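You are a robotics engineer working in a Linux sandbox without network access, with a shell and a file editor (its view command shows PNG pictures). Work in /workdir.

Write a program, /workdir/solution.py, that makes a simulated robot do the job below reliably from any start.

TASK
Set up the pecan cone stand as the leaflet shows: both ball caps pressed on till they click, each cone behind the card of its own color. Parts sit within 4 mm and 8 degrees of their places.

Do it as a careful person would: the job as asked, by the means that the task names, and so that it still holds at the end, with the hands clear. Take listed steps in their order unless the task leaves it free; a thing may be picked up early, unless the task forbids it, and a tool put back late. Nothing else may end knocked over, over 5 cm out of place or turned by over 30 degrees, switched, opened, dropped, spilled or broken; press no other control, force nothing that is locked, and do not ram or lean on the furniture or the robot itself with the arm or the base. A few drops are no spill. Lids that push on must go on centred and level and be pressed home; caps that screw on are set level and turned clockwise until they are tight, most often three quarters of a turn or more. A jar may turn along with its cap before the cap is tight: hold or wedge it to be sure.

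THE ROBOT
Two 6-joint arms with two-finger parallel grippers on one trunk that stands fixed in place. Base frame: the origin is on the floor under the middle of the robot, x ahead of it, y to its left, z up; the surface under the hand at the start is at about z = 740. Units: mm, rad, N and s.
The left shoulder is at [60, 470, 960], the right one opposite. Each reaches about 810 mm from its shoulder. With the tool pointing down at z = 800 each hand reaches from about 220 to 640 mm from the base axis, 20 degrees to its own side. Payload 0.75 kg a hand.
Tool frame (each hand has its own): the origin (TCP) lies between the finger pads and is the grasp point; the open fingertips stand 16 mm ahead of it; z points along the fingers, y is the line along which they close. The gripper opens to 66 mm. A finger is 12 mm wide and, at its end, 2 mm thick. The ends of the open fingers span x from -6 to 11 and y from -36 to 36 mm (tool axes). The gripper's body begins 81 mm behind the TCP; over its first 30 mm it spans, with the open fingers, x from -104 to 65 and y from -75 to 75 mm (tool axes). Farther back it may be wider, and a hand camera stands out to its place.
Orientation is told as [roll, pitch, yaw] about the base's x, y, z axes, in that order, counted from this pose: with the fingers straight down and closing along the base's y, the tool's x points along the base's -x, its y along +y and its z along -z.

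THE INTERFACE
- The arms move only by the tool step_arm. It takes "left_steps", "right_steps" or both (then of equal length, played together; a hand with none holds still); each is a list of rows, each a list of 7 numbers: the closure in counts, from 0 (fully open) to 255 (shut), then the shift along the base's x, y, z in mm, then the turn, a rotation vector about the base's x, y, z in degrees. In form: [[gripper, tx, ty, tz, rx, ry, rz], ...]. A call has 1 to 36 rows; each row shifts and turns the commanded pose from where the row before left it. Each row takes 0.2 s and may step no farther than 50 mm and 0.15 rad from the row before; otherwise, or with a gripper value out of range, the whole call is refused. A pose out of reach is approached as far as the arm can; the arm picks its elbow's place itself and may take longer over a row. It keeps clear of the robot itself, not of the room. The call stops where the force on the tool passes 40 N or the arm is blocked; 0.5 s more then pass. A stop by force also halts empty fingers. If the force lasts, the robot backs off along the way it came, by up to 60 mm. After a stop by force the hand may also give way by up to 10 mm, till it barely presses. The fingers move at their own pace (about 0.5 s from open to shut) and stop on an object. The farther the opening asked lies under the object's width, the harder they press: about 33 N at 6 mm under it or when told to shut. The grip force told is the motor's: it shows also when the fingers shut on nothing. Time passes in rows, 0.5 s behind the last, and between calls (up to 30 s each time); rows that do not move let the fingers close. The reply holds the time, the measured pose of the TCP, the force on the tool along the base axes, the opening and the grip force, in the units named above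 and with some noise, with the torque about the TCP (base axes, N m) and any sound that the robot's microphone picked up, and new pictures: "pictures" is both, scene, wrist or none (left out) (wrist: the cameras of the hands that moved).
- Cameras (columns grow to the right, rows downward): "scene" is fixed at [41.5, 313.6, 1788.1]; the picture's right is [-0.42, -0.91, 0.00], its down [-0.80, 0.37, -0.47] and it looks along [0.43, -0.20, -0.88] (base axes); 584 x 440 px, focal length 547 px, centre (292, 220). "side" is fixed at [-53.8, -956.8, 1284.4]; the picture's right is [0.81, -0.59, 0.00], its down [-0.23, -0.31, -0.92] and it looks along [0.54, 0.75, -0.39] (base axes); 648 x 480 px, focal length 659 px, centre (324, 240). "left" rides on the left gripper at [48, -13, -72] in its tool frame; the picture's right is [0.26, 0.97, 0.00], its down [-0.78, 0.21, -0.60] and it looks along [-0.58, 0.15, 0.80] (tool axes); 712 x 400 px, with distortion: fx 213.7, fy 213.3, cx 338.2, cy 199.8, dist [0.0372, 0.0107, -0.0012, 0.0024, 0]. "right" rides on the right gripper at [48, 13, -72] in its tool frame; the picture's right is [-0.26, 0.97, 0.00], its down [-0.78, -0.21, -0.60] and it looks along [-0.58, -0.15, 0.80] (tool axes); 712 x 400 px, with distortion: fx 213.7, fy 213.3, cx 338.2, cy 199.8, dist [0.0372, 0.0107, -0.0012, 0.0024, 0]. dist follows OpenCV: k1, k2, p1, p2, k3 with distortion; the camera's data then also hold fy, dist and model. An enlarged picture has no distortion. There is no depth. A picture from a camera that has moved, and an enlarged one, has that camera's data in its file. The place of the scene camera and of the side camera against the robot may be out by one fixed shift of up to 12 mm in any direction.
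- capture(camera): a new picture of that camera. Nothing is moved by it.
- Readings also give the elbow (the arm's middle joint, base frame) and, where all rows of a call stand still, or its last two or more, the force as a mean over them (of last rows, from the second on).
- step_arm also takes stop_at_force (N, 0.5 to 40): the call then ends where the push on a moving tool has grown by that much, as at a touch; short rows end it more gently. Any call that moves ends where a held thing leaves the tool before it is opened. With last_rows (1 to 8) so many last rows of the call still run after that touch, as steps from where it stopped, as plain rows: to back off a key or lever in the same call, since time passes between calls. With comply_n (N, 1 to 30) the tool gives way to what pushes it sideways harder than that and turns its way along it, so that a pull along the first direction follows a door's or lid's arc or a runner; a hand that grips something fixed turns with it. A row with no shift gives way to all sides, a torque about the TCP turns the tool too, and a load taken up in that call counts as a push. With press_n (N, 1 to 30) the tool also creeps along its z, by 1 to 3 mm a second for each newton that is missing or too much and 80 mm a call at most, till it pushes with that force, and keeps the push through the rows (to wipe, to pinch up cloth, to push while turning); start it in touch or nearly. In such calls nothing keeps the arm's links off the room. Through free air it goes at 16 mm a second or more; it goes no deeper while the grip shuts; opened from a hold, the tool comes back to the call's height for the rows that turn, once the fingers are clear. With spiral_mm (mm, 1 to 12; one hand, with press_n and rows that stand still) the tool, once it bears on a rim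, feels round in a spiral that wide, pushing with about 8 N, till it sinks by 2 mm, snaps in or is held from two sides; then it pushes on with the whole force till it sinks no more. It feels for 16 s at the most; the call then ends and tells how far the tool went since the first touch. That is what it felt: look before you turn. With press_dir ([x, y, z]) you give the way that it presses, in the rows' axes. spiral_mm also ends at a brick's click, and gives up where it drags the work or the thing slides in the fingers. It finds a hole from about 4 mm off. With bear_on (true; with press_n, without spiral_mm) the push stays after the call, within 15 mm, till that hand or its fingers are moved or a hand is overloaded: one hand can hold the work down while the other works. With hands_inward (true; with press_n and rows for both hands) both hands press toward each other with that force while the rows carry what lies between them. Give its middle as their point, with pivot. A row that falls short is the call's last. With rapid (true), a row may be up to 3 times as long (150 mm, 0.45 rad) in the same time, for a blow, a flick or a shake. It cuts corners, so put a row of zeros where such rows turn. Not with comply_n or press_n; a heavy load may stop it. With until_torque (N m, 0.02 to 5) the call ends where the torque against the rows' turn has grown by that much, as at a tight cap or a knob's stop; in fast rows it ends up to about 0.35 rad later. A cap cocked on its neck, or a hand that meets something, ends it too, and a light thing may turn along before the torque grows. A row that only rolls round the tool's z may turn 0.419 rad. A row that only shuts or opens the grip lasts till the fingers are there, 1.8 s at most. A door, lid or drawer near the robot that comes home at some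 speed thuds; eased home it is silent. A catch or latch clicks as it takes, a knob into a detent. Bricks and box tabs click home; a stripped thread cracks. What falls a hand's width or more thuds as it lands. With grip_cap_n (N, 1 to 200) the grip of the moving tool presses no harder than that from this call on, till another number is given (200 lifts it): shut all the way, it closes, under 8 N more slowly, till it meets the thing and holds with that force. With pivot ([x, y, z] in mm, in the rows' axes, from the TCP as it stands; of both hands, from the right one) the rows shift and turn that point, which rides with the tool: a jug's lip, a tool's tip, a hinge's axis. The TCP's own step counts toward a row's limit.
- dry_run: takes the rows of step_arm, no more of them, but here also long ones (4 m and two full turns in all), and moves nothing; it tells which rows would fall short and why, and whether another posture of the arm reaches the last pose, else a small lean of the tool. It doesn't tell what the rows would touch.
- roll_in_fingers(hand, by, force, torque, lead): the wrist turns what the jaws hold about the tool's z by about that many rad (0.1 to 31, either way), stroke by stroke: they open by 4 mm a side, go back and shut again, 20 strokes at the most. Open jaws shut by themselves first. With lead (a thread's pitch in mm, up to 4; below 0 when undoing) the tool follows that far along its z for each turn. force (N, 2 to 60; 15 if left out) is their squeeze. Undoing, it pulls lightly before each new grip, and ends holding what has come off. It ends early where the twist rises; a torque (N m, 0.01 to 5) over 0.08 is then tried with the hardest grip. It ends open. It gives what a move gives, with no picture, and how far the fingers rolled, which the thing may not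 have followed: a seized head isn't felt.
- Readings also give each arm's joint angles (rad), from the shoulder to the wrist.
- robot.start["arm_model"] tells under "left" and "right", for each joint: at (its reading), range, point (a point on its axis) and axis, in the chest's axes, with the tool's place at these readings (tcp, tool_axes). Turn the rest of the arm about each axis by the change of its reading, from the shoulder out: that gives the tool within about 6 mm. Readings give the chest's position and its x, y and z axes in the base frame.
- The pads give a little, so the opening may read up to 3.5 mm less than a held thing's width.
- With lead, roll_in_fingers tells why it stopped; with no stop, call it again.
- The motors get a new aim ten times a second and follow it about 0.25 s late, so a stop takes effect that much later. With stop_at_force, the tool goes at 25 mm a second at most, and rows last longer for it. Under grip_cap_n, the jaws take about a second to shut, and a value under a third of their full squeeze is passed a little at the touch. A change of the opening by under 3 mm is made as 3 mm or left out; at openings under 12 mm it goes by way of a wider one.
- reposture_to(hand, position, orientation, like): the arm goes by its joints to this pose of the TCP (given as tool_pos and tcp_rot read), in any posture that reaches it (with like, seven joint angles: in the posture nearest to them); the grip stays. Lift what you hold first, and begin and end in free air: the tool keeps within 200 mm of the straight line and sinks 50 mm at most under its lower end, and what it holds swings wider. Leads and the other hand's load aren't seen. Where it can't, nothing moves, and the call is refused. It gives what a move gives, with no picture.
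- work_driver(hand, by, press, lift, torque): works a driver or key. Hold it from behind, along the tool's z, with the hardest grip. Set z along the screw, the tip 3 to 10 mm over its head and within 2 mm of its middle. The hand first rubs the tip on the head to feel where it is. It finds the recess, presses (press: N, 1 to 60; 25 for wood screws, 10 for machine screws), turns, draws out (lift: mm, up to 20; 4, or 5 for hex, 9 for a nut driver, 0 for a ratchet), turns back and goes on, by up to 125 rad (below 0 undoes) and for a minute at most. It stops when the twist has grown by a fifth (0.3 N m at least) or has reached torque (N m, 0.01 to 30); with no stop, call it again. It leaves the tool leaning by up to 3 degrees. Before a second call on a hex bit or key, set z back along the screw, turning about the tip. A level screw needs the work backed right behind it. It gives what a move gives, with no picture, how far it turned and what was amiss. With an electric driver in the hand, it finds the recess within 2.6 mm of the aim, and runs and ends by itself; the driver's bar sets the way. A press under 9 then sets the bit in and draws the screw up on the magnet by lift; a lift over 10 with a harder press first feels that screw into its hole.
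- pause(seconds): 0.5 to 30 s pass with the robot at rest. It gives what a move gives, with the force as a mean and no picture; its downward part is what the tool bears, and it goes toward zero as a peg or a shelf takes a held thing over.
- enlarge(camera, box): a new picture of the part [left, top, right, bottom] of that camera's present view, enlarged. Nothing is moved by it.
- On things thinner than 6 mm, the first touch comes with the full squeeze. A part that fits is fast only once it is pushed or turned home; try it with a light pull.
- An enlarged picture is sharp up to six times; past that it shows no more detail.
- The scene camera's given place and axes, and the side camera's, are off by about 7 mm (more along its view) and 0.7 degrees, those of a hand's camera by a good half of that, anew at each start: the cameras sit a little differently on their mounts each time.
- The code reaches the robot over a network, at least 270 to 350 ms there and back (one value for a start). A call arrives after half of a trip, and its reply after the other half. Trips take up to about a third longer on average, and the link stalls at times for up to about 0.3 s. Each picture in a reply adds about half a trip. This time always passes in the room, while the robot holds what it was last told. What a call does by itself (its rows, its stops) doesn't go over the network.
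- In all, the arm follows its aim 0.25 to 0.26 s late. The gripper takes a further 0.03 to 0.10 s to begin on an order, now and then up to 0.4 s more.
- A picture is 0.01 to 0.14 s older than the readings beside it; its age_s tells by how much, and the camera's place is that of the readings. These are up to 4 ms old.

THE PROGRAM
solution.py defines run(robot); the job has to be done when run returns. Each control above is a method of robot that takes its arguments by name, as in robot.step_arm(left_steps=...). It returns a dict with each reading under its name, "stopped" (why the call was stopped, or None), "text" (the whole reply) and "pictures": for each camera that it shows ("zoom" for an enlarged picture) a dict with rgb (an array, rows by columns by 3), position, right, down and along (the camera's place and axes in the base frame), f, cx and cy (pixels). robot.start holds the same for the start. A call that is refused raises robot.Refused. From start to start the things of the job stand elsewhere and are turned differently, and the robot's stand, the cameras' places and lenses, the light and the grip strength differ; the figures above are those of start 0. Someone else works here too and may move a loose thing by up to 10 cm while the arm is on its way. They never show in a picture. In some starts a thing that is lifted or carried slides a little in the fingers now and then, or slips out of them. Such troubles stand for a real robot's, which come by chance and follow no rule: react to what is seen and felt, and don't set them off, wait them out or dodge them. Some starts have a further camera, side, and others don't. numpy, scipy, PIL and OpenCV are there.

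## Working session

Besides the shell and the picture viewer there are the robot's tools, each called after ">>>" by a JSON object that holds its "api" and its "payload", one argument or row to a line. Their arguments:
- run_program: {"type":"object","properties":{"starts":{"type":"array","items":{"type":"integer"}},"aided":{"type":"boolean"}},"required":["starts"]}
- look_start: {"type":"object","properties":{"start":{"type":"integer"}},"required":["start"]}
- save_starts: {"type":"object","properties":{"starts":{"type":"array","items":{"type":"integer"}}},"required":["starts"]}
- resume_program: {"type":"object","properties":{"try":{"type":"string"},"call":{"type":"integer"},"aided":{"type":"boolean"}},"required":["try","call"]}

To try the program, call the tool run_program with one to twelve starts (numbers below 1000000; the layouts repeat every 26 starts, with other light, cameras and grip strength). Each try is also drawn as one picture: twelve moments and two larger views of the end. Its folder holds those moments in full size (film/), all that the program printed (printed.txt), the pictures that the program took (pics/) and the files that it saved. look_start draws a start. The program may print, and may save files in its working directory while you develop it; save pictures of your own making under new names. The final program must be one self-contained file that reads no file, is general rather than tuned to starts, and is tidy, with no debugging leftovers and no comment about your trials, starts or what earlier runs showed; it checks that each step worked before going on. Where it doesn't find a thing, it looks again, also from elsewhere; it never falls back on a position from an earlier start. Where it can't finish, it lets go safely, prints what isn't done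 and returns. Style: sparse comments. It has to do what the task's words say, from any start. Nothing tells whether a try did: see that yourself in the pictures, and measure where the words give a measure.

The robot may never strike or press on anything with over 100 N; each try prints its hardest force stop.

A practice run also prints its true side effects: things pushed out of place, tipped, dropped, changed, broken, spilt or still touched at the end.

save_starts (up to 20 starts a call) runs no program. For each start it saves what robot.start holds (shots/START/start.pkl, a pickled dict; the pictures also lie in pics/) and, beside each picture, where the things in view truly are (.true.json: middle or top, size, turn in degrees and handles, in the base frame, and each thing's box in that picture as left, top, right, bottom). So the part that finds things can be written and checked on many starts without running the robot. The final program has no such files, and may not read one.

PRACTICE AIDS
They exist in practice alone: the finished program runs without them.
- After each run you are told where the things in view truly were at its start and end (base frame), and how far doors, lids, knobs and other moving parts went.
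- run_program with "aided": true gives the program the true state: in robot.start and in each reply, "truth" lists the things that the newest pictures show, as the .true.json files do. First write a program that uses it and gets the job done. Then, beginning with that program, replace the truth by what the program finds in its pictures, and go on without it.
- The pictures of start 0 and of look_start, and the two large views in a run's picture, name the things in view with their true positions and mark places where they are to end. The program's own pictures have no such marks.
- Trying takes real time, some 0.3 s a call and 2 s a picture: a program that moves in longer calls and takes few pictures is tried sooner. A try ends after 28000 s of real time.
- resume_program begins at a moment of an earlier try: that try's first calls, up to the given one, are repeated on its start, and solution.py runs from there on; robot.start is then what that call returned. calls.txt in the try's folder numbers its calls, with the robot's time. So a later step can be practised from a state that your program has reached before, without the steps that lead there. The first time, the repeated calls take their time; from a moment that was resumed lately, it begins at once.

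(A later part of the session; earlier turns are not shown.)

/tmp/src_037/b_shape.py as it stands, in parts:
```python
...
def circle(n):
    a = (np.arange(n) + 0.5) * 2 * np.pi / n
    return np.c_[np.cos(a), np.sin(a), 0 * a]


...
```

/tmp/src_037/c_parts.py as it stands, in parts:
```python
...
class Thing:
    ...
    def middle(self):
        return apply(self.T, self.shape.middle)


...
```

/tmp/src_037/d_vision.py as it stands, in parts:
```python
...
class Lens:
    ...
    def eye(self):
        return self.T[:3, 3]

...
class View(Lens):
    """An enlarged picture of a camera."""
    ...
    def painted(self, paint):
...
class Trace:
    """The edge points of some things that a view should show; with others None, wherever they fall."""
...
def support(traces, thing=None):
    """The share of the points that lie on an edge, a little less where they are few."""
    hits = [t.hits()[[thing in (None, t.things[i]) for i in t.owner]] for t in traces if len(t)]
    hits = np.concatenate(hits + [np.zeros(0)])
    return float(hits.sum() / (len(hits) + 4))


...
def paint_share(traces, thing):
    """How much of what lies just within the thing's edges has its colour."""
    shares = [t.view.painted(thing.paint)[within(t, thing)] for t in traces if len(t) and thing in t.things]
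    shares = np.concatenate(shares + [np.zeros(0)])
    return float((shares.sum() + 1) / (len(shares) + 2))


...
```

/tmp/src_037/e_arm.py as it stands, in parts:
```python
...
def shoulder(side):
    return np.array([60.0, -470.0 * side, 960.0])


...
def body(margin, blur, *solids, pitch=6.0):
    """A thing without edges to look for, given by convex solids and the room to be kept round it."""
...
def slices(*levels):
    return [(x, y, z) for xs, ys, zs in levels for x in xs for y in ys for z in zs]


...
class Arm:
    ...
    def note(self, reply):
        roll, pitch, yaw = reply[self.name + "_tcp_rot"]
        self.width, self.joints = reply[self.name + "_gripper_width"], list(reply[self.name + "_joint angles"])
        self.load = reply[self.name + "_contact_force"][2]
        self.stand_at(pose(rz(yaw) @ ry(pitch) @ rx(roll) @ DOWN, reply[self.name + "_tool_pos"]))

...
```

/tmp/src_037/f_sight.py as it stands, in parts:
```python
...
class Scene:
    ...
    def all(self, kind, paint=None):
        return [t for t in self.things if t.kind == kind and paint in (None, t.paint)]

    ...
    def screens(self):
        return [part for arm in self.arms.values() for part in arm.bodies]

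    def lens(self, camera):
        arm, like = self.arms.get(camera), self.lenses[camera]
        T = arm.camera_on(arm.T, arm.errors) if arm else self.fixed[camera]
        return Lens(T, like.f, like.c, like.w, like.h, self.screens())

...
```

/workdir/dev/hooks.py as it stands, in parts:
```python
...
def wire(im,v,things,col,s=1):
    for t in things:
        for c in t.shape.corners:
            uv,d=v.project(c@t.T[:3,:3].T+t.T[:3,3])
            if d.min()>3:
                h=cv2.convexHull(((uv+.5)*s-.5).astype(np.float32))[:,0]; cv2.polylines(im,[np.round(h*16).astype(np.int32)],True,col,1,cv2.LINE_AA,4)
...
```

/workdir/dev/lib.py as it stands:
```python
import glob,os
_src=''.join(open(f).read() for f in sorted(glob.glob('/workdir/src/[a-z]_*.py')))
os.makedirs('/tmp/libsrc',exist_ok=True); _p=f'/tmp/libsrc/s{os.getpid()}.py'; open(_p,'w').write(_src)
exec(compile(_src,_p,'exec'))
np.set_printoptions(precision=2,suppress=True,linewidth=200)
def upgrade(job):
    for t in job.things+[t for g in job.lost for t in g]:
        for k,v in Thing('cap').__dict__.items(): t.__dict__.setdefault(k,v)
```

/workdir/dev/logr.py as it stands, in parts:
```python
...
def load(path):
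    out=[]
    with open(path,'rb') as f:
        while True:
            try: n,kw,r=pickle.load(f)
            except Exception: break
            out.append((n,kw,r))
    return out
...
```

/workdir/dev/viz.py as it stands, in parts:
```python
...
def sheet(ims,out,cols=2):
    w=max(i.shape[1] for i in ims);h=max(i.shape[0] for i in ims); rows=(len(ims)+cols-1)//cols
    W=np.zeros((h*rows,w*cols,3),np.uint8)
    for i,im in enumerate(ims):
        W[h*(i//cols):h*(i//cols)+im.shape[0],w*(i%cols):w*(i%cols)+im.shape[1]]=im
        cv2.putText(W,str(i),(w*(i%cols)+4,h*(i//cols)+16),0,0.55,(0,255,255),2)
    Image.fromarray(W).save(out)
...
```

>>> {"api": "run_program", "payload": {
  "starts": [127,128,129,130,133,135,137,139,141,143,145,147]
}}

```text
start 127: the program ran to its end; ended at 1923 s after 785 calls; force stops 0; side effects: none; picture: runs/037_start127/film.png
truly, at the start (base frame, mm): stand base middle [523.0, 29.0, 748.0], turned -94.0 degrees; end board middle [431.0, -166.0, 812.0], turned -94.0 degrees; cone shelf middle [241.0, 58.0, 745.0], turned -90.0 degrees; sign post middle [467.0, -269.0, 788.0], turned -94.0 degrees; end board middle [428.0, -216.0, 812.0], turned -94.0 degrees; cone shelf middle [335.0, 58.0, 745.0], turned -86.0 degrees; sign post middle [383.0, -263.0, 788.0], turned -94.0 degrees; sign board middle [647.0, -298.0, 762.0], turned -101.0 degrees; red pecan cone middle [355.0, 255.0, 753.0], turned -90.0 degrees; red pecan cone middle [515.0, 331.0, 753.0], turned -90.0 degrees; red flavor card middle [424.0, -330.0, 766.0], turned -94.0 degrees; green pecan cone middle [355.0, 331.0, 753.0], turned -90.0 degrees; green pecan cone middle [515.0, 407.0, 753.0], turned -90.0 degrees; green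 flavor card middle [472.0, -334.0, 766.0], turned -94.0 degrees; blue pecan cone middle [355.0, 407.0, 753.0], turned -90.0 degrees; blue pecan cone middle [515.0, 255.0, 753.0], turned -90.0 degrees
truly, at the end (base frame, mm): stand base middle [375.0, 31.0, 748.0], turned -33.0 degrees; end board middle [476.0, -19.0, 812.0], turned -33.0 degrees; cone shelf middle [362.0, 13.0, 833.0], turned -34.0 degrees; sign post middle [496.0, 11.0, 908.0], turned -139.0 degrees; end board middle [289.0, 105.0, 812.0], turned -33.0 degrees; cone shelf middle [403.0, 73.0, 861.0], turned -34.0 degrees; sign post middle [309.0, 135.0, 908.0], turned -108.0 degrees; sign board middle [402.0, 73.0, 959.0], turned -34.0 degrees; red pecan cone middle [346.0, 110.0, 853.0], turned -79.0 degrees; red pecan cone middle [305.0, 50.0, 826.0], turned -106.0 degrees; red flavor card middle [279.0, 9.0, 766.0], turned -33.0 degrees; green pecan cone middle [403.0, 73.0, 853.0], turned -102.0 degrees; green pecan cone middle [362.0, 13.0, 825.0], turned -79.0 degrees; green flavor card middle [334.0, -30.0, 766.0], turned -33.0 degrees; blue pecan cone middle [459.0, 35.0, 854.0], turned 171.0 degrees; blue pecan cone middle [419.0, -25.0, 826.0], turned -96.0 degrees
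the stand is set up

start 128: the program ran to its end; ended at 2117 s after 930 calls; force stops 0; side effects: none; picture: runs/037_start128/film.png
truly, at the start (base frame, mm): stand base middle [497.0, 51.0, 748.0], turned -88.0 degrees; end board middle [428.0, -138.0, 812.0], turned -89.0 degrees; cone shelf middle [239.0, 12.0, 745.0], turned -91.0 degrees; sign post middle [471.0, -238.0, 788.0], turned -89.0 degrees; end board middle [428.0, -188.0, 812.0], turned -89.0 degrees; cone shelf middle [356.0, 37.0, 745.0], turned -90.0 degrees; sign post middle [387.0, -239.0, 788.0], turned -89.0 degrees; sign board middle [607.0, -223.0, 762.0], turned -79.0 degrees; red pecan cone middle [355.0, 255.0, 753.0], turned -90.0 degrees; red pecan cone middle [515.0, 331.0, 753.0], turned -90.0 degrees; red flavor card middle [434.0, -302.0, 766.0], turned -89.0 degrees; green pecan cone middle [355.0, 331.0, 753.0], turned -90.0 degrees; green pecan cone middle [515.0, 407.0, 753.0], turned -90.0 degrees; green flavor card middle [482.0, -302.0, 766.0], turned -89.0 degrees; blue pecan cone middle [355.0, 407.0, 753.0], turned -90.0 degrees; blue pecan cone middle [515.0, 255.0, 753.0], turned -90.0 degrees
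truly, at the end (base frame, mm): stand base middle [351.0, 50.0, 748.0], turned -26.0 degrees; end board middle [257.0, 112.0, 812.0], turned -26.0 degrees; cone shelf middle [341.0, 29.0, 833.0], turned -26.0 degrees; sign post middle [471.0, -238.0, 788.0], turned -89.0 degrees; end board middle [458.0, 12.0, 812.0], turned -27.0 degrees; cone shelf middle [373.0, 94.0, 861.0], turned -26.0 degrees; sign post middle [387.0, -239.0, 788.0], turned -89.0 degrees; sign board middle [607.0, -223.0, 762.0], turned -79.0 degrees; red pecan cone middle [355.0, 255.0, 753.0], turned -90.0 degrees; red pecan cone middle [515.0, 331.0, 753.0], turned -90.0 degrees; red flavor card middle [434.0, -302.0, 766.0], turned -89.0 degrees; green pecan cone middle [355.0, 331.0, 753.0], turned -90.0 degrees; green pecan cone middle [515.0, 407.0, 753.0], turned -90.0 degrees; green flavor card middle [482.0, -302.0, 766.0], turned -89.0 degrees; blue pecan cone middle [355.0, 407.0, 753.0], turned -90.0 degrees; blue pecan cone middle [515.0, 255.0, 753.0], turned -90.0 degrees
the shelf slipped out of the left hand; looking again
the cap isn't to be found; looking again
the cap isn't to be found; looking again
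the cap isn't to be found; looking again
no part can be got to the place of the left ball cap; looking again
no part can be got to the place of the left ball cap; looking again
no part can be got to the place of the left ball cap; looking again
no part can be got to the place of the left ball cap; looking again
no part can be got to the place of the left ball cap; looking again
no part can be got to the place of the left ball cap; looking again
giving up: no part can be got to the place of the left ball cap
not done: left ball cap, right ball cap, blue back cone, green back cone, red back cone, left sign post, right sign post, sign, blue front cone, green front cone, red front cone, blue card, green card, red card

start 129: the program did not end by itself; ended at 130 s after 60 calls; force stops 0; side effects: none; picture: runs/037_start129/film.png
truly, at the start (base frame, mm): stand base middle [555.0, 61.0, 748.0], turned -95.0 degrees; end board middle [580.0, -211.0, 812.0], turned -121.0 degrees; cone shelf middle [318.0, 2.0, 745.0], turned -89.0 degrees; sign post middle [564.0, -319.0, 788.0], turned -121.0 degrees; end board middle [554.0, -254.0, 812.0], turned -121.0 degrees; cone shelf middle [398.0, 70.0, 745.0], turned -91.0 degrees; sign post middle [492.0, -275.0, 788.0], turned -121.0 degrees; sign board middle [694.0, -106.0, 762.0], turned -179.0 degrees; red pecan cone middle [405.0, 255.0, 753.0], turned -90.0 degrees; red pecan cone middle [565.0, 331.0, 753.0], turned -90.0 degrees; red flavor card middle [499.0, -354.0, 766.0], turned -121.0 degrees; green pecan cone middle [405.0, 331.0, 753.0], turned -90.0 degrees; green pecan cone middle [565.0, 407.0, 753.0], turned -90.0 degrees; green flavor card middle [540.0, -379.0, 766.0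], turned -121.0 degrees; blue pecan cone middle [405.0, 407.0, 753.0], turned -90.0 degrees; blue pecan cone middle [565.0, 255.0, 753.0], turned -90.0 degrees
truly, at the end (base frame, mm): stand base middle [555.0, 61.0, 748.0], turned -95.0 degrees; end board middle [580.0, -211.0, 812.0], turned -121.0 degrees; cone shelf middle [318.0, 2.0, 745.0], turned -89.0 degrees; sign post middle [564.0, -319.0, 788.0], turned -121.0 degrees; end board middle [554.0, -254.0, 812.0], turned -121.0 degrees; cone shelf middle [398.0, 70.0, 745.0], turned -91.0 degrees; sign post middle [492.0, -275.0, 788.0], turned -121.0 degrees; sign board middle [694.0, -106.0, 762.0], turned -179.0 degrees; red pecan cone middle [405.0, 255.0, 753.0], turned -90.0 degrees; red pecan cone middle [565.0, 331.0, 753.0], turned -90.0 degrees; red flavor card middle [499.0, -354.0, 766.0], turned -121.0 degrees; green pecan cone middle [405.0, 331.0, 753.0], turned -90.0 degrees; green pecan cone middle [565.0, 407.0, 753.0], turned -90.0 degrees; green flavor card middle [540.0, -379.0, 766.0], turned -121.0 degrees; blue pecan cone middle [405.0, 407.0, 753.0], turned -90.0 degrees; blue pecan cone middle [565.0, 255.0, 753.0], turned -90.0 degrees

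start 130: the program ran to its end; ended at 2290 s after 852 calls; force stops 0; side effects: none; picture: runs/037_start130/film.png
truly, at the start (base frame, mm): stand base middle [592.0, 70.0, 748.0], turned -85.0 degrees; end board middle [510.0, -123.0, 812.0], turned -86.0 degrees; cone shelf middle [355.0, 70.0, 745.0], turned -90.0 degrees; sign post middle [558.0, -220.0, 788.0], turned -86.0 degrees; end board middle [513.0, -173.0, 812.0], turned -86.0 degrees; cone shelf middle [441.0, 55.0, 745.0], turned -92.0 degrees; sign post middle [474.0, -225.0, 788.0], turned -86.0 degrees; sign board middle [516.0, -409.0, 762.0], turned -164.0 degrees; red pecan cone middle [455.0, 255.0, 753.0], turned -90.0 degrees; red pecan cone middle [615.0, 331.0, 753.0], turned -90.0 degrees; red flavor card middle [524.0, -286.0, 766.0], turned -86.0 degrees; green pecan cone middle [455.0, 331.0, 753.0], turned -90.0 degrees; green pecan cone middle [615.0, 407.0, 753.0], turned -90.0 degrees; green flavor card middle [572.0, -283.0, 766.0], turned -86.0 degrees; blue pecan cone middle [455.0, 407.0, 753.0], turned -90.0 degrees; blue pecan cone middle [615.0, 255.0, 753.0], turned -90.0 degrees
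truly, at the end (base frame, mm): stand base middle [432.0, 31.0, 748.0], turned -3.0 degrees; end board middle [545.0, 39.0, 812.0], turned -3.0 degrees; cone shelf middle [435.0, 81.0, 861.0], turned -3.0 degrees; sign post middle [547.0, 75.0, 908.0], turned -18.0 degrees; end board middle [321.0, 52.0, 812.0], turned -3.0 degrees; cone shelf middle [431.0, 9.0, 833.0], turned -3.0 degrees; sign post middle [323.0, 88.0, 908.0], turned -109.0 degrees; sign board middle [436.0, 81.0, 959.0], turned 177.0 degrees; red pecan cone middle [367.0, 85.0, 854.0], turned -113.0 degrees; red pecan cone middle [363.0, 13.0, 825.0], turned -48.0 degrees; red flavor card middle [361.0, -36.0, 766.0], turned -3.0 degrees; green pecan cone middle [435.0, 81.0, 854.0], turned -68.0 degrees; green pecan cone middle [431.0, 8.0, 826.0], turned -73.0 degrees; green flavor card middle [428.0, -40.0, 766.0], turned -3.0 degrees; blue pecan cone middle [503.0, 77.0, 854.0], turned -74.0 degrees; blue pecan cone middle [499.0, 5.0, 826.0], turned -75.0 degrees
the fingers missed the cap; looking again
the green cone isn't to be seen where it should be; looking again
the stand is set up

start 133: the program did not end by itself; ended at 139 s after 60 calls; force stops 0; side effects: none; picture: runs/037_start133/film.png
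truly, at the start (base frame, mm): stand base middle [582.0, -6.0, 748.0], turned -179.0 degrees; end board middle [470.0, -158.0, 812.0], turned -95.0 degrees; cone shelf middle [309.0, 26.0, 745.0], turned -85.0 degrees; sign post middle [502.0, -262.0, 788.0], turned -95.0 degrees; end board middle [465.0, -208.0, 812.0], turned -95.0 degrees; cone shelf middle [397.0, 28.0, 745.0], turned -88.0 degrees; sign post middle [419.0, -254.0, 788.0], turned -95.0 degrees; sign board middle [698.0, -206.0, 762.0], turned -168.0 degrees; red pecan cone middle [405.0, 255.0, 753.0], turned -90.0 degrees; red pecan cone middle [565.0, 331.0, 753.0], turned -90.0 degrees; red flavor card middle [459.0, -322.0, 766.0], turned -95.0 degrees; green pecan cone middle [405.0, 331.0, 753.0], turned -90.0 degrees; green pecan cone middle [565.0, 407.0, 753.0], turned -90.0 degrees; green flavor card middle [506.0, -327.0, 766.0], turned -95.0 degrees; blue pecan cone middle [405.0, 407.0, 753.0], turned -90.0 degrees; blue pecan cone middle [565.0, 255.0, 753.0], turned -90.0 degrees
truly, at the end (base frame, mm): stand base middle [582.0, -6.0, 748.0], turned -179.0 degrees; end board middle [470.0, -158.0, 812.0], turned -95.0 degrees; cone shelf middle [309.0, 26.0, 745.0], turned -85.0 degrees; sign post middle [502.0, -262.0, 788.0], turned -95.0 degrees; end board middle [465.0, -208.0, 812.0], turned -95.0 degrees; cone shelf middle [397.0, 28.0, 745.0], turned -88.0 degrees; sign post middle [419.0, -254.0, 788.0], turned -95.0 degrees; sign board middle [698.0, -206.0, 762.0], turned -168.0 degrees; red pecan cone middle [405.0, 255.0, 753.0], turned -90.0 degrees; red pecan cone middle [565.0, 331.0, 753.0], turned -90.0 degrees; red flavor card middle [459.0, -322.0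, 766.0], turned -95.0 degrees; green pecan cone middle [405.0, 331.0, 753.0], turned -90.0 degrees; green pecan cone middle [565.0, 407.0, 753.0], turned -90.0 degrees; green flavor card middle [506.0, -327.0, 766.0], turned -95.0 degrees; blue pecan cone middle [405.0, 407.0, 753.0], turned -90.0 degrees; blue pecan cone middle [565.0, 255.0, 753.0], turned -90.0 degrees

start 135: the program did not end by itself; ended at 147 s after 60 calls; force stops 0; side effects: none; picture: runs/037_start135/film.png
truly, at the start (base frame, mm): stand base middle [545.0, 52.0, 748.0], turned 82.0 degrees; end board middle [504.0, -163.0, 812.0], turned -100.0 degrees; cone shelf middle [304.0, 50.0, 745.0], turned -93.0 degrees; sign post middle [529.0, -268.0, 788.0], turned -100.0 degrees; end board middle [496.0, -212.0, 812.0], turned -100.0 degrees; cone shelf middle [393.0, 65.0, 745.0], turned -88.0 degrees; sign post middle [446.0, -255.0, 788.0], turned -100.0 degrees; sign board middle [667.0, -295.0, 762.0], turned -83.0 degrees; red pecan cone middle [405.0, 255.0, 753.0], turned -90.0 degrees; red pecan cone middle [565.0, 331.0, 753.0], turned -90.0 degrees; red flavor card middle [481.0, -325.0, 766.0], turned -100.0 degrees; green pecan cone middle [405.0, 331.0, 753.0], turned -90.0 degrees; green pecan cone middle [565.0, 407.0, 753.0], turned -90.0 degrees; green flavor card middle [528.0, -333.0, 766.0], turned -100.0 degrees; blue pecan cone middle [405.0, 407.0, 753.0], turned -90.0 degrees; blue pecan cone middle [565.0, 255.0, 753.0], turned -90.0 degrees
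truly, at the end (base frame, mm): stand base middle [545.0, 52.0, 748.0], turned 82.0 degrees; end board middle [504.0, -163.0, 812.0], turned -100.0 degrees; cone shelf middle [304.0, 50.0, 745.0], turned -93.0 degrees; sign post middle [529.0, -268.0, 788.0], turned -100.0 degrees; end board middle [496.0, -212.0, 812.0], turned -100.0 degrees; cone shelf middle [393.0, 65.0, 745.0], turned -88.0 degrees; sign post middle [446.0, -255.0, 788.0], turned -100.0 degrees; sign board middle [667.0, -295.0, 762.0], turned -83.0 degrees; red pecan cone middle [405.0, 255.0, 753.0], turned -90.0 degrees; red pecan cone middle [565.0, 331.0, 753.0], turned -90.0 degrees; red flavor card middle [481.0, -325.0, 766.0], turned -100.0 degrees; green pecan cone middle [405.0, 331.0, 753.0], turned -90.0 degrees; green pecan cone middle [565.0, 407.0, 753.0], turned -90.0 degrees; green flavor card middle [528.0, -333.0, 766.0], turned -100.0 degrees; blue pecan cone middle [405.0, 407.0, 753.0], turned -90.0 degrees; blue pecan cone middle [565.0, 255.0, 753.0], turned -90.0 degrees

start 137: the program ran to its end; ended at 1972 s after 741 calls; force stops 0; side effects: none; picture: runs/037_start137/film.png
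truly, at the start (base frame, mm): stand base middle [581.0, 83.0, 748.0], turned 87.0 degrees; end board middle [455.0, -154.0, 812.0], turned -78.0 degrees; cone shelf middle [298.0, 25.0, 745.0], turned -95.0 degrees; sign post middle [517.0, -243.0, 788.0], turned -78.0 degrees; end board middle [465.0, -203.0, 812.0], turned -78.0 degrees; cone shelf middle [429.0, 32.0, 745.0], turned -89.0 degrees; sign post middle [435.0, -261.0, 788.0], turned -78.0 degrees; sign board middle [650.0, -251.0, 762.0], turned -87.0 degrees; red pecan cone middle [405.0, 255.0, 753.0], turned -90.0 degrees; red pecan cone middle [565.0, 331.0, 753.0], turned -90.0 degrees; red flavor card middle [494.0, -314.0, 766.0], turned -78.0 degrees; green pecan cone middle [405.0, 331.0, 753.0], turned -90.0 degrees; green pecan cone middle [565.0, 407.0, 753.0], turned -90.0 degrees; green flavor card middle [541.0, -303.0, 766.0], turned -78.0 degrees; blue pecan cone middle [405.0, 407.0, 753.0], turned -90.0 degrees; blue pecan cone middle [565.0, 255.0, 753.0], turned -90.0 degrees
truly, at the end (base frame, mm): stand base middle [409.0, 49.0, 748.0], turned -20.0 degrees; end board middle [520.0, 24.0, 812.0], turned -20.0 degrees; cone shelf middle [427.0, 96.0, 861.0], turned -20.0 degrees; sign post middle [532.0, 58.0, 908.0], turned 10.0 degrees; end board middle [309.0, 101.0, 812.0], turned -20.0 degrees; cone shelf middle [401.0, 29.0, 833.0], turned -20.0 degrees; sign post middle [322.0, 135.0, 908.0], turned -110.0 degrees; sign board middle [427.0, 96.0, 959.0], turned -20.0 degrees; red pecan cone middle [363.0, 119.0, 853.0], turned -65.0 degrees; red pecan cone middle [338.0, 52.0, 826.0], turned -93.0 degrees; red flavor card middle [320.0, 4.0, 766.0], turned -20.0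 degrees; green pecan cone middle [427.0, 96.0, 853.0], turned -65.0 degrees; green pecan cone middle [401.0, 28.0, 826.0], turned -86.0 degrees; green flavor card middle [385.0, -18.0, 766.0], turned -20.0 degrees; blue pecan cone middle [491.0, 73.0, 854.0], turned -90.0 degrees; blue pecan cone middle [465.0, 5.0, 826.0], turned -83.0 degrees
the stand is set up

start 139: the program ran to its end; ended at 2092 s after 849 calls; force stops 0; side effects: none; picture: runs/037_start139/film.png
truly, at the start (base frame, mm): stand base middle [570.0, 30.0, 748.0], turned -83.0 degrees; end board middle [475.0, -148.0, 812.0], turned -90.0 degrees; cone shelf middle [306.0, 66.0, 745.0], turned -89.0 degrees; sign post middle [517.0, -248.0, 788.0], turned -90.0 degrees; end board middle [475.0, -198.0, 812.0], turned -90.0 degrees; cone shelf middle [400.0, 75.0, 745.0], turned -98.0 degrees; sign post middle [433.0, -248.0, 788.0], turned -90.0 degrees; sign board middle [754.0, -256.0, 762.0], turned 133.0 degrees; red pecan cone middle [405.0, 255.0, 753.0], turned -90.0 degrees; red pecan cone middle [565.0, 331.0, 753.0], turned -90.0 degrees; red flavor card middle [479.0, -312.0, 766.0], turned -90.0 degrees; green pecan cone middle [405.0, 331.0, 753.0], turned -90.0 degrees; green pecan cone middle [565.0, 407.0, 753.0], turned -90.0 degrees; green flavor card middle [527.0, -312.0, 766.0], turned -90.0 degrees; blue pecan cone middle [405.0, 407.0, 753.0], turned -90.0 degrees; blue pecan cone middle [565.0, 255.0, 753.0], turned -90.0 degrees
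truly, at the end (base frame, mm): stand base middle [399.0, 25.0, 748.0], turned -9.0 degrees; end board middle [512.0, 21.0, 812.0], turned -10.0 degrees; cone shelf middle [408.0, 74.0, 861.0], turned 171.0 degrees; sign post middle [518.0, 56.0, 908.0], turned -130.0 degrees; end board middle [291.0, 57.0, 812.0], turned -10.0 degrees; cone shelf middle [395.0, 4.0, 833.0], turned -9.0 degrees; sign post middle [297.0, 92.0, 908.0], turned -115.0 degrees; sign board middle [406.0, 73.0, 959.0], turned -9.0 degrees; red pecan cone middle [341.0, 85.0, 853.0], turned -54.0 degrees; red pecan cone middle [328.0, 15.0, 826.0], turned -80.0 degrees; red flavor card middle [320.0, -37.0, 766.0], turned -9.0 degrees; green pecan cone middle [408.0, 74.0, 853.0], turned -54.0 degrees; green pecan cone middle [395.0, 4.0, 826.0], turned -71.0 degrees; green flavor card middle [387.0, -48.0, 766.0], turned -9.0 degrees; blue pecan cone middle [475.0, 63.0, 853.0], turned -99.0 degrees; blue pecan cone middle [462.0, -7.0, 826.0], turned -82.0 degrees
the stand is set up

start 141: the program ran to its end; ended at 2348 s after 929 calls; force stops 0; side effects: none; picture: runs/037_start141/film.png
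truly, at the start (base frame, mm): stand base middle [577.0, 20.0, 748.0], turned 172.0 degrees; end board middle [475.0, -148.0, 812.0], turned -90.0 degrees; cone shelf middle [292.0, 34.0, 745.0], turned -87.0 degrees; sign post middle [517.0, -248.0, 788.0], turned -90.0 degrees; end board middle [475.0, -198.0, 812.0], turned -90.0 degrees; cone shelf middle [381.0, 57.0, 745.0], turned -85.0 degrees; sign post middle [433.0, -248.0, 788.0], turned -90.0 degrees; sign board middle [664.0, -235.0, 762.0], turned 118.0 degrees; red pecan cone middle [405.0, 255.0, 753.0], turned -90.0 degrees; red pecan cone middle [565.0, 331.0, 753.0], turned -90.0 degrees; red flavor card middle [479.0, -312.0, 766.0], turned -90.0 degrees; green pecan cone middle [405.0, 331.0, 753.0], turned -90.0 degrees; green pecan cone middle [565.0, 407.0, 753.0], turned -90.0 degrees; green flavor card middle [527.0, -312.0, 766.0], turned -90.0 degrees; blue pecan cone middle [405.0, 407.0, 753.0], turned -90.0 degrees; blue pecan cone middle [565.0, 255.0, 753.0], turned -90.0 degrees
truly, at the end (base frame, mm): stand base middle [403.0, 37.0, 748.0], turned -29.0 degrees; end board middle [508.0, -5.0, 812.0], turned -29.0 degrees; cone shelf middle [392.0, 18.0, 833.0], turned -29.0 degrees; sign post middle [525.0, 26.0, 908.0], turned -152.0 degrees; end board middle [312.0, 104.0, 812.0], turned -29.0 degrees; cone shelf middle [427.0, 80.0, 861.0], turned -29.0 degrees; sign post middle [330.0, 136.0, 908.0], turned -108.0 degrees; sign board middle [427.0, 81.0, 959.0], turned -29.0 degrees; red pecan cone middle [368.0, 114.0, 853.0], turned -97.0 degrees; red pecan cone middle [332.0, 51.0, 826.0], turned -101.0 degrees; red flavor card middle [308.0, 8.0, 766.0], turned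 -29.0 degrees; green pecan cone middle [427.0, 81.0, 853.0], turned -97.0 degrees; green pecan cone middle [392.0, 18.0, 825.0], turned -74.0 degrees; green flavor card middle [368.0, -25.0, 766.0], turned -29.0 degrees; blue pecan cone middle [487.0, 47.0, 853.0], turned -74.0 degrees; blue pecan cone middle [451.0, -15.0, 826.0], turned -93.0 degrees
the shelf slipped out of the left hand; looking again
the sign doesn't go in; looking again
the stand is set up

start 143: the program ran to its end; ended at 2194 s after 845 calls; force stops 0; side effects: none; picture: runs/037_start143/film.png
truly, at the start (base frame, mm): stand base middle [576.0, 28.0, 748.0], turned -90.0 degrees; end board middle [476.0, -148.0, 812.0], turned -88.0 degrees; cone shelf middle [302.0, 38.0, 745.0], turned -90.0 degrees; sign post middle [521.0, -247.0, 788.0], turned -88.0 degrees; end board middle [477.0, -198.0, 812.0], turned -88.0 degrees; cone shelf middle [422.0, 51.0, 745.0], turned -94.0 degrees; sign post middle [437.0, -249.0, 788.0], turned -88.0 degrees; sign board middle [640.0, -262.0, 762.0], turned -111.0 degrees; red pecan cone middle [405.0, 255.0, 753.0], turned -90.0 degrees; red pecan cone middle [565.0, 331.0, 753.0], turned -90.0 degrees; red flavor card middle [484.0, -312.0, 766.0], turned -88.0 degrees; green pecan cone middle [405.0, 331.0, 753.0], turned -90.0 degrees; green pecan cone middle [565.0, 407.0, 753.0], turned -90.0 degrees; green flavor card middle [532.0, -311.0, 766.0], turned -88.0 degrees; blue pecan cone middle [405.0, 407.0, 753.0], turned -90.0 degrees; blue pecan cone middle [565.0, 255.0, 753.0], turned -90.0 degrees
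truly, at the end (base frame, mm): stand base middle [396.0, 29.0, 748.0], turned -20.0 degrees; end board middle [506.0, 3.0, 812.0], turned -20.0 degrees; cone shelf middle [413.0, 75.0, 861.0], turned -20.0 degrees; sign post middle [519.0, 37.0, 908.0], turned -141.0 degrees; end board middle [296.0, 81.0, 812.0], turned -21.0 degrees; cone shelf middle [389.0, 9.0, 833.0], turned -21.0 degrees; sign post middle [309.0, 115.0, 908.0], turned -140.0 degrees; sign board middle [413.0, 75.0, 959.0], turned -20.0 degrees; red pecan cone middle [350.0, 99.0, 854.0], turned -92.0 degrees; red pecan cone middle [325.0, 33.0, 826.0], turned -95.0 degrees; red flavor card middle [307.0, -14.0, 766.0], turned -20.0 degrees; green pecan cone middle [413.0, 75.0, 854.0], turned -91.0 degrees; green pecan cone middle [388.0, 8.0, 826.0], turned -83.0 degrees; green flavor card middle [372.0, -39.0, 766.0], turned -20.0 degrees; blue pecan cone middle [477.0, 52.0, 854.0], turned -90.0 degrees; blue pecan cone middle [452.0, -16.0, 826.0], turned -84.0 degrees
the cap isn't to be seen where it should be; looking again
the stand is set up

start 145: the program ran to its end; ended at 1832 s after 781 calls; force stops 0; side effects: none; picture: runs/037_start145/film.png
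truly, at the start (base frame, mm): stand base middle [552.0, 61.0, 748.0], turned 93.0 degrees; end board middle [467.0, -171.0, 812.0], turned -93.0 degrees; cone shelf middle [295.0, 24.0, 745.0], turned -85.0 degrees; sign post middle [504.0, -273.0, 788.0], turned -93.0 degrees; end board middle [465.0, -221.0, 812.0], turned -93.0 degrees; cone shelf middle [402.0, 51.0, 745.0], turned -97.0 degrees; sign post middle [421.0, -269.0, 788.0], turned -93.0 degrees; sign board middle [665.0, -214.0, 762.0], turned -42.0 degrees; red pecan cone middle [405.0, 255.0, 753.0], turned -90.0 degrees; red pecan cone middle [565.0, 331.0, 753.0], turned -90.0 degrees; red flavor card middle [463.0, -335.0, 766.0], turned -93.0 degrees; green pecan cone middle [405.0, 331.0, 753.0], turned -90.0 degrees; green pecan cone middle [565.0, 407.0, 753.0], turned -90.0 degrees; green flavor card middle [511.0, -337.0, 766.0], turned -93.0 degrees; blue pecan cone middle [405.0, 407.0, 753.0], turned -90.0 degrees; blue pecan cone middle [565.0, 255.0, 753.0], turned -90.0 degrees
truly, at the end (base frame, mm): stand base middle [397.0, 17.0, 748.0], turned -13.0 degrees; end board middle [509.0, 6.0, 812.0], turned -13.0 degrees; cone shelf middle [392.0, -4.0, 833.0], turned 167.0 degrees; sign post middle [518.0, 40.0, 908.0], turned -133.0 degrees; end board middle [291.0, 57.0, 812.0], turned -13.0 degrees; cone shelf middle [409.0, 67.0, 861.0], turned -13.0 degrees; sign post middle [300.0, 92.0, 908.0], turned -118.0 degrees; sign board middle [408.0, 66.0, 959.0], turned 167.0 degrees; red pecan cone middle [403.0, 272.0, 753.0], turned -103.0 degrees; red pecan cone middle [342.0, 82.0, 854.0], turned -85.0 degrees; red flavor card middle [462.0, -335.0, 766.0], turned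 -93.0 degrees; green pecan cone middle [405.0, 331.0, 753.0], turned -90.0 degrees; green pecan cone middle [409.0, 66.0, 854.0], turned -167.0 degrees; green flavor card middle [510.0, -337.0, 766.0], turned -93.0 degrees; blue pecan cone middle [475.0, 51.0, 854.0], turned -85.0 degrees; blue pecan cone middle [458.0, -19.0, 826.0], turned -83.0 degrees
the shelf slipped out of the left hand; looking again
the shelf slipped out of the left hand; looking again
the base isn't to be seen where it should be; looking again
no part can be got to the place of the green front cone; looking again
no part can be got to the place of the green front cone; looking again
no part can be got to the place of the green front cone; looking again
no part can be got to the place of the green front cone; looking again
no part can be got to the place of the green front cone; looking again
no part can be got to the place of the green front cone; looking again
no part can be got to the place of the green front cone; looking again
no part can be got to the place of the green front cone; looking again
no part can be got to the place of the green front cone; looking again
giving up: no part can be got to the place of the green front cone
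not done: green front cone, red front cone, blue card, green card, red card

start 147: the program ran to its end; ended at 2349 s after 949 calls; force stops 0; side effects: none; picture: runs/037_start147/film.png
truly, at the start (base frame, mm): stand base middle [587.0, 69.0, 748.0], turned -89.0 degrees; end board middle [510.0, -127.0, 812.0], turned -93.0 degrees; cone shelf middle [355.0, 57.0, 745.0], turned -82.0 degrees; sign post middle [548.0, -229.0, 788.0], turned -93.0 degrees; end board middle [508.0, -177.0, 812.0], turned -93.0 degrees; cone shelf middle [447.0, 60.0, 745.0], turned -89.0 degrees; sign post middle [464.0, -225.0, 788.0], turned -93.0 degrees; sign board middle [654.0, -263.0, 762.0], turned -92.0 degrees; red pecan cone middle [455.0, 255.0, 753.0], turned -90.0 degrees; red pecan cone middle [615.0, 331.0, 753.0], turned -90.0 degrees; red flavor card middle [507.0, -291.0, 766.0], turned -93.0 degrees; green pecan cone middle [455.0, 331.0, 753.0], turned -90.0 degrees; green pecan cone middle [615.0, 407.0, 753.0], turned -90.0 degrees; green flavor card middle [555.0, -294.0, 766.0], turned -93.0 degrees; blue pecan cone middle [455.0, 407.0, 753.0], turned -90.0 degrees; blue pecan cone middle [615.0, 255.0, 753.0], turned -90.0 degrees
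truly, at the end (base frame, mm): stand base middle [440.0, 29.0, 748.0], turned -8.0 degrees; end board middle [553.0, 27.0, 812.0], turned -8.0 degrees; cone shelf middle [447.0, 77.0, 861.0], turned -8.0 degrees; sign post middle [558.0, 63.0, 908.0], turned -128.0 degrees; end board middle [331.0, 57.0, 812.0], turned -8.0 degrees; cone shelf middle [437.0, 6.0, 833.0], turned -8.0 degrees; sign post middle [336.0, 93.0, 908.0], turned -142.0 degrees; sign board middle [448.0, 77.0, 959.0], turned -8.0 degrees; red pecan cone middle [380.0, 86.0, 854.0], turned -79.0 degrees; red pecan cone middle [370.0, 15.0, 825.0], turned -53.0 degrees; red flavor card middle [364.0, -34.0, 766.0], turned -8.0 degrees; green pecan cone middle [447.0, 77.0, 854.0], turned -73.0 degrees; green pecan cone middle [437.0, 6.0, 826.0], turned -73.0 degrees; green flavor card middle [431.0, -42.0, 766.0], turned -8.0 degrees; blue pecan cone middle [515.0, 68.0, 853.0], turned -98.0 degrees; blue pecan cone middle [505.0, -3.0, 825.0], turned -75.0 degrees
the fingers don't get down round the blue cone; looking again
the fingers don't get down round the blue cone; looking again
the stand is set up
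```

```bash
cd /workdir; free -m; for s in 129 133 135; do echo == $s; ls runs/037_start$s; tail -3 runs/037_start$s/printed.txt; tail -4 runs/037_start$s/dev.txt; tail -2 runs/037_start$s/calls.txt | cut -c1-200; done; grep -h "END rss" runs/037_*/dev.txt; dmesg 2>/dev/null | tail -5
```

```text
               total        used        free      shared  buff/cache   available
Mem:            3984         409        3121          13         711        3575
Swap:              0           0           0
== 129
calls.txt
cfg.py
ck
dev.txt
film
film.png
log.pkl
pics
printed.txt
solution.py
[60] CHECKPOINT survey wall 322s
59 129.5 s enlarge
60 130.0 s enlarge
== 133
calls.txt
cfg.py
ck
dev.txt
film
film.png
log.pkl
pics
printed.txt
solution.py
[60] CHECKPOINT survey wall 158s
59 138.2 s enlarge
60 138.9 s enlarge
== 135
calls.txt
cfg.py
film
film.png
log.pkl
pics
printed.txt
solution.py
59 146.2 s enlarge
60 146.8 s enlarge
[785] END rss 513
[930] END rss 549
[852] END rss 483
[741] END rss 520
[849] END rss 517
[929] END rss 510
[845] END rss 515
[781] END rss 514
[949] END rss 517tail: cannot open 'runs/037_start135/dev.txt' for reading: No such file or directory
```

```bash
cd /workdir && grep -n "TROUBLE\|review\|recover\|CHECKPOINT" runs/037_start128/dev.txt | cut -c1-220 | head -40; echo; grep -n "TROUBLE\|review \[(\|recover lost\|CHECKPOINT" runs/037_start145/dev.txt | cut -c1-260 | head -50
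```

```text
1:[58] CHECKPOINT survey wall 334s
5:[64] review []
13:[71] TROUBLE the shelf slipped out of the left hand
14:[71] recover ...
18:[89] review [('cap', [311.0, -180.0, 751.0], False), ('cap', [283.0, -292.0, 751.0], False)]
47:[143] recover lost ['cap', 'cap']
48:[143] CHECKPOINT recover wall 590s
52:[149] review []
65:[164] CHECKPOINT bring_base wall 666s
70:[170] review []
84:[185] CHECKPOINT bring_base wall 715s
88:[190] review []
102:[206] CHECKPOINT bring_base wall 785s
107:[212] review []
126:[235] CHECKPOINT bring_base wall 849s
127:[235] CHECKPOINT bring_base wall 854s
131:[241] review []
153:[269] CHECKPOINT right end board wall 942s
157:[275] review []
177:[303] CHECKPOINT left end board wall 1045s
181:[309] review []
204:[341] CHECKPOINT front shelf wall 1133s
208:[347] review []
229:[374] CHECKPOINT back shelf wall 1227s
230:[374] TROUBLE the cap isn't to be found
231:[374] recover ...
260:[441] review []
261:[441] recover lost ['cap', 'cap']
262:[441] CHECKPOINT recover wall 1339s
263:[441] TROUBLE the cap isn't to be found
264:[441] recover ...
293:[510] review []
294:[510] recover lost ['cap', 'cap']
295:[510] CHECKPOINT recover wall 1468s
296:[510] TROUBLE the cap isn't to be found
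297:[510] recover ...
326:[579] review []
327:[579] recover lost ['cap', 'cap']
328:[579] CHECKPOINT recover wall 1579s
329:[579] TROUBLE no part can be got to the place of the left ball cap

1:[58] CHECKPOINT survey wall 359s
13:[70] TROUBLE the shelf slipped out of the left hand
19:[88] recover lost []
20:[88] CHECKPOINT recover wall 461s
30:[99] TROUBLE the shelf slipped out of the left hand
36:[117] recover lost []
37:[117] CHECKPOINT recover wall 526s
54:[139] CHECKPOINT bring_base wall 579s
75:[164] CHECKPOINT bring_base wall 643s
89:[179] TROUBLE the base isn't to be seen where it should be
92:[192] review [('base', [446.0, 90.0, 748.0], True), ('red cone', [411.0, 269.0, 753.0], True)]
93:[192] recover lost []
94:[192] CHECKPOINT recover wall 702s
114:[217] CHECKPOINT bring_base wall 767s
115:[217] CHECKPOINT bring_base wall 772s
142:[253] CHECKPOINT right end board wall 836s
166:[285] CHECKPOINT left end board wall 890s
191:[320] CHECKPOINT front shelf wall 977s
215:[352] CHECKPOINT back shelf wall 1061s
241:[387] CHECKPOINT left ball cap wall 1130s
266:[418] CHECKPOINT right ball cap wall 1215s
291:[452] CHECKPOINT blue back cone wall 1295s
314:[483] CHECKPOINT green back cone wall 1366s
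337:[515] CHECKPOINT red back cone wall 1441s
362:[550] CHECKPOINT left sign post wall 1519s
391:[587] CHECKPOINT right sign post wall 1594s
428:[640] CHECKPOINT sign wall 1733s
446:[663] CHECKPOINT blue front cone wall 1793s
471:[697] CHECKPOINT blue front cone wall 1899s
472:[697] TROUBLE no part can be got to the place of the green front cone
475:[709] recover lost []
476:[709] CHECKPOINT recover wall 1933s
477:[709] TROUBLE no part can be got to the place of the green front cone
480:[719] recover lost []
481:[719] CHECKPOINT recover wall 1956s
482:[719] TROUBLE no part can be got to the place of the green front cone
485:[729] recover lost []
486:[729] CHECKPOINT recover wall 1979s
487:[729] TROUBLE no part can be got to the place of the green front cone
490:[739] recover lost []
491:[739] CHECKPOINT recover wall 2001s
492:[739] TROUBLE no part can be got to the place of the green front cone
495:[749] recover lost []
496:[749] CHECKPOINT recover wall 2026s
497:[749] TROUBLE no part can be got to the place of the green front cone
500:[759] recover lost []
501:[759] CHECKPOINT recover wall 2060s
502:[759] TROUBLE no part can be got to the place of the green front cone
505:[769] recover lost []
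506:[769] CHECKPOINT recover wall 2084s
```

```bash
cd /workdir && sed -n 1,47p runs/037_start128/dev.txt | cut -c1-200; ls runs/037_start128/pics | sed -n 45,75p | tr '\n' ' '; cat mont.py | head -20
```

```text
[58] CHECKPOINT survey wall 334s
[58] grasp left shelf at [359.  33. 740.] lean 0
[59] set_fingers 66 -> 66.0
[62] look1 left0.94 shelf 0.89 d[-0. -0.  0.] [ 0.  0. -0.] lb[ 0.2 -0.7  0.2]0.38 0.3s
[64] review []
[65] descend miss [ 0.4 -3.   3. ] [-0.3 -0.  -0.2] z 785.5 way [ 1.  1.  1.  1. -1.  1.]
[66] descend miss [-0.8  2.1 -2.2] [0.3 0.3 0. ] z 790.7 way [ 1.  1.  1.  1. -1.  1.]
[67] descend miss [-0.2 -0.1 -0.3] [-0.  -0.2 -0.1] z 788.8 way [ 1.  1.  1.  1. -1.  1.]
[68] move miss [ 0.   0.4 -1.8] [0.1 0.1 0.2] z 760.3 F [1.1, -1.7, 2.9]
[69] set_fingers 0 -> 53.1
[70] move miss [ 0.9 -1.2  2. ] [-0.4 -0.2 -0.2] z 770.8 F [4.2, -7.6, -5.6]
[71] !! stopped in row 5 (left hand): the held thing left the tool; the commanded pose is now the measured one ['stopped in row 5 (left hand): the held thing left the tool; the commanded pose is now t
[71] TROUBLE the shelf slipped out of the left hand
[71] recover ...
[72] set_fingers 8.0 -> 8.1
[86] set_fingers 66.0 -> 66.0
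[89] look2 left0.98  lb[ 0.4 -0.2  1.2]0.15 0.9s
[89] review [('cap', [311.0, -180.0, 751.0], False), ('cap', [283.0, -292.0, 751.0], False)]
[90] set_fingers 66.0 -> 66.0
[93] look3 right0.89  rb[ 0.3 -0.3  0.6]0.22 1.0s
[94] set_fingers 66.0 -> 66.0
[96] look4 right0.93  rb[-0.  -0.2  0.8]0.11 0.9s
[97] set_fingers 66.0 -> 66.0
[100] look5 right0.87  rb[ 0.  -0.4  0.5]0.10 0.7s
[101] set_fingers 66.0 -> 66.0
[104] look6 right0.91  rb[-0.   0.1  0.6]0.03 0.6s
[105] set_fingers 66.0 -> 66.0
[108] look7 right0.92  rb[ 0.4 -0.1  0.4]0.07 0.7s
[109] set_fingers 66.0 -> 66.0
[112] look8 right0.93  rb[ 1.4  0.7 -1.1]0.08 0.6s
[113] set_fingers 66.0 -> 66.0
[115] look9 left0.97  lb[ 0.4 -0.   0.8]0.18 1.0s
[116] set_fingers 66.0 -> 66.0
[119] look10 left0.93  lb[ 0.4 -0.2  0.1]0.04 0.9s
[120] set_fingers 66.0 -> 66.0
[123] look11 right0.86  rb[-0.   0.2  1.5]0.32 0.6s
[124] set_fingers 66.0 -> 66.0
[127] look12 right0.85  rb[ 0.2 -0.6  1.7]0.28 0.5s
[128] set_fingers 66.0 -> 66.0
[131] look13 left0.86  lb[ 0.5 -0.1 -0.1]0.10 0.7s
[132] set_fingers 66.0 -> 66.0
[135] look14 left0.96  lb[-0.1  0.2  0. ]0.11 0.6s
[136] set_fingers 66.0 -> 66.0
[139] look15 left0.95  lb[-1.3 -0.6  0.3]0.54 0.6s
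[140] set_fingers 66.0 -> 66.0
[143] look16 left0.97  lb[ 0.5 -0.3 -0.9]0.47 0.6s
[143] recover lost ['cap', 'cap']
070_zoom.json 070_zoom.png 074_zoom.json 074_zoom.png 075_zoom.json 075_zoom.png 076_zoom.json 076_zoom.png 081_zoom.json 081_zoom.png 082_zoom.json 082_zoom.png 083_zoom.json 083_zoom.png 103_zoom.json 103_zoom.png 104_zoom.json 104_zoom.png 105_zoom.json 105_zoom.png 106_zoom.json 106_zoom.png 107_zoom.json 107_zoom.png 108_zoom.json 108_zoom.png 113_zoom.json 113_zoom.png 118_zoom.json 118_zoom.png 122_zoom.json import sys
from PIL import Image, ImageDraw
def mont(files,out,cols=2,scale=1.0,label=False):
    ims=[Image.open(f).convert('RGB') for f in files]
    ims=[im.resize((int(im.width*scale),int(im.height*scale)),Image.LANCZOS) for im in ims]
    w=max(i.width for i in ims);h=max(i.height for i in ims)
    rows=(len(ims)+cols-1)//cols
    W=Image.new('RGB',(w*cols,h*rows))
    d=ImageDraw.Draw(W)
    for i,im in enumerate(ims):
        W.paste(im,(w*(i%cols),h*(i//cols)))
        if label: d.text((w*(i%cols)+3,h*(i//cols)+3),files[i].split('/')[-1],fill=(0,255,255))
    W.save(out)
if __name__=='__main__':
    mont(sys.argv[4:],sys.argv[1],int(sys.argv[2]),float(sys.argv[3]),True)
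```

```bash
cd /workdir && export OMP_NUM_THREADS=1 && cat > /tmp/q5.py <<'EOF'
import sys,time,pickle; sys.path.insert(0,'/workdir/dev')
import lib
from lib import *; from ckload import ck; from fb import log; from logr import pic; from viz import *
run='037_start128'; job=ck(globals(),run,58); L=log(run); ims=[]
for i in list(range(72,94)):
    n,kw,r=L[i]
    if 'left_tool_pos' in r:
        for arm in job.arms.values(): arm.bias=np.zeros(6); arm.note(r)
    if n=='enlarge':
        v=View(pic(r['pictures']['zoom']),kw['camera']); v.T=job.lens(v.camera).T; v.screens=[copy(p) for p in job.screens()]
        for c in job.all('cap'):
            t=Trace(v,[c],job.things)
            if len(t): print(i,v.camera,c.middle.round(0),len(t),round(support([t]),2),round(paint_share([t],c),2))
        if any(len(Trace(v,[c],job.things)) for c in job.all('cap')):
            im=v.rgb.copy(); ims.append(im); m=v.painted('red'); im2=im.copy(); im2[m]=(0,255,255); ims.append(im2)
sheet(ims,'/tmp/v.jpg',4)
EOF
python3 /tmp/q5.py
```

```text
81 scene [ 311. -180.  751.] 16 0.75 0.94
82 scene [ 311. -180.  751.] 13 0.74 0.93
82 scene [ 283. -292.  751.] 14 0.75 0.94
83 side [ 311. -180.  751.] 18 0.0 0.05
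83 side [ 283. -292.  751.] 15 0.0 0.06
84 side [ 311. -180.  751.] 17 0.0 0.05
84 side [ 283. -292.  751.] 18 0.0 0.05
85 side [ 311. -180.  751.] 15 0.0 0.06
85 side [ 283. -292.  751.] 16 0.0 0.06
93 right [ 311. -180.  751.] 20 0.8 0.95
93 right [ 283. -292.  751.] 27 0.58 0.97
```

View /tmp/v.jpg

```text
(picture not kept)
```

```bash
cd /workdir && export OMP_NUM_THREADS=1 && cat > /tmp/q6.py <<'EOF'
import sys,time,pickle,glob; sys.path.insert(0,'/workdir/dev')
import lib
from lib import *; from viz import *; from hooks import wire
def frame():
    out=[body(0,0,slices(((-300,172),(-590,590),(790,835))),pitch=5000)]
    for side in (1,-1):
        s=shoulder(side)
        out.append(body(0,0,np.vstack([s*[1,1,0]+r*circle(8)+z*Z for r,z in ((62,835),(62,925))]),slices(((35,85),(s[1]-25,s[1]+25),(925,985))),pitch=5000))
    return out
ims=[]
for n in (0,3,6,9,24,13,18,21):
    st=pickle.load(open(f'shots/{n}/start.pkl','rb'))
    if 'side' not in st['pictures']: print(n,'no side'); continue
    v=View(st['pictures']['side'],'side'); print(n,v.eye.round(0)); im=v.rgb.copy(); wire(im,v,frame(),(0,255,255)); ims.append(im)
sheet(ims,'/tmp/v.jpg',4)
EOF
python3 /tmp/q6.py
```

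```text
0 [ -54. -957. 1284.]
3 [ 483. -792. 1214.]
6 [   4. -766. 1180.]
9 [ -145. -1459.  1401.]
24 [ -42.  -71. 2128.]
13 [ 129. -836. 1087.]
18 [  35. -333. 1686.]
21 [-187. -944. 1277.]
```

View /tmp/v.jpg

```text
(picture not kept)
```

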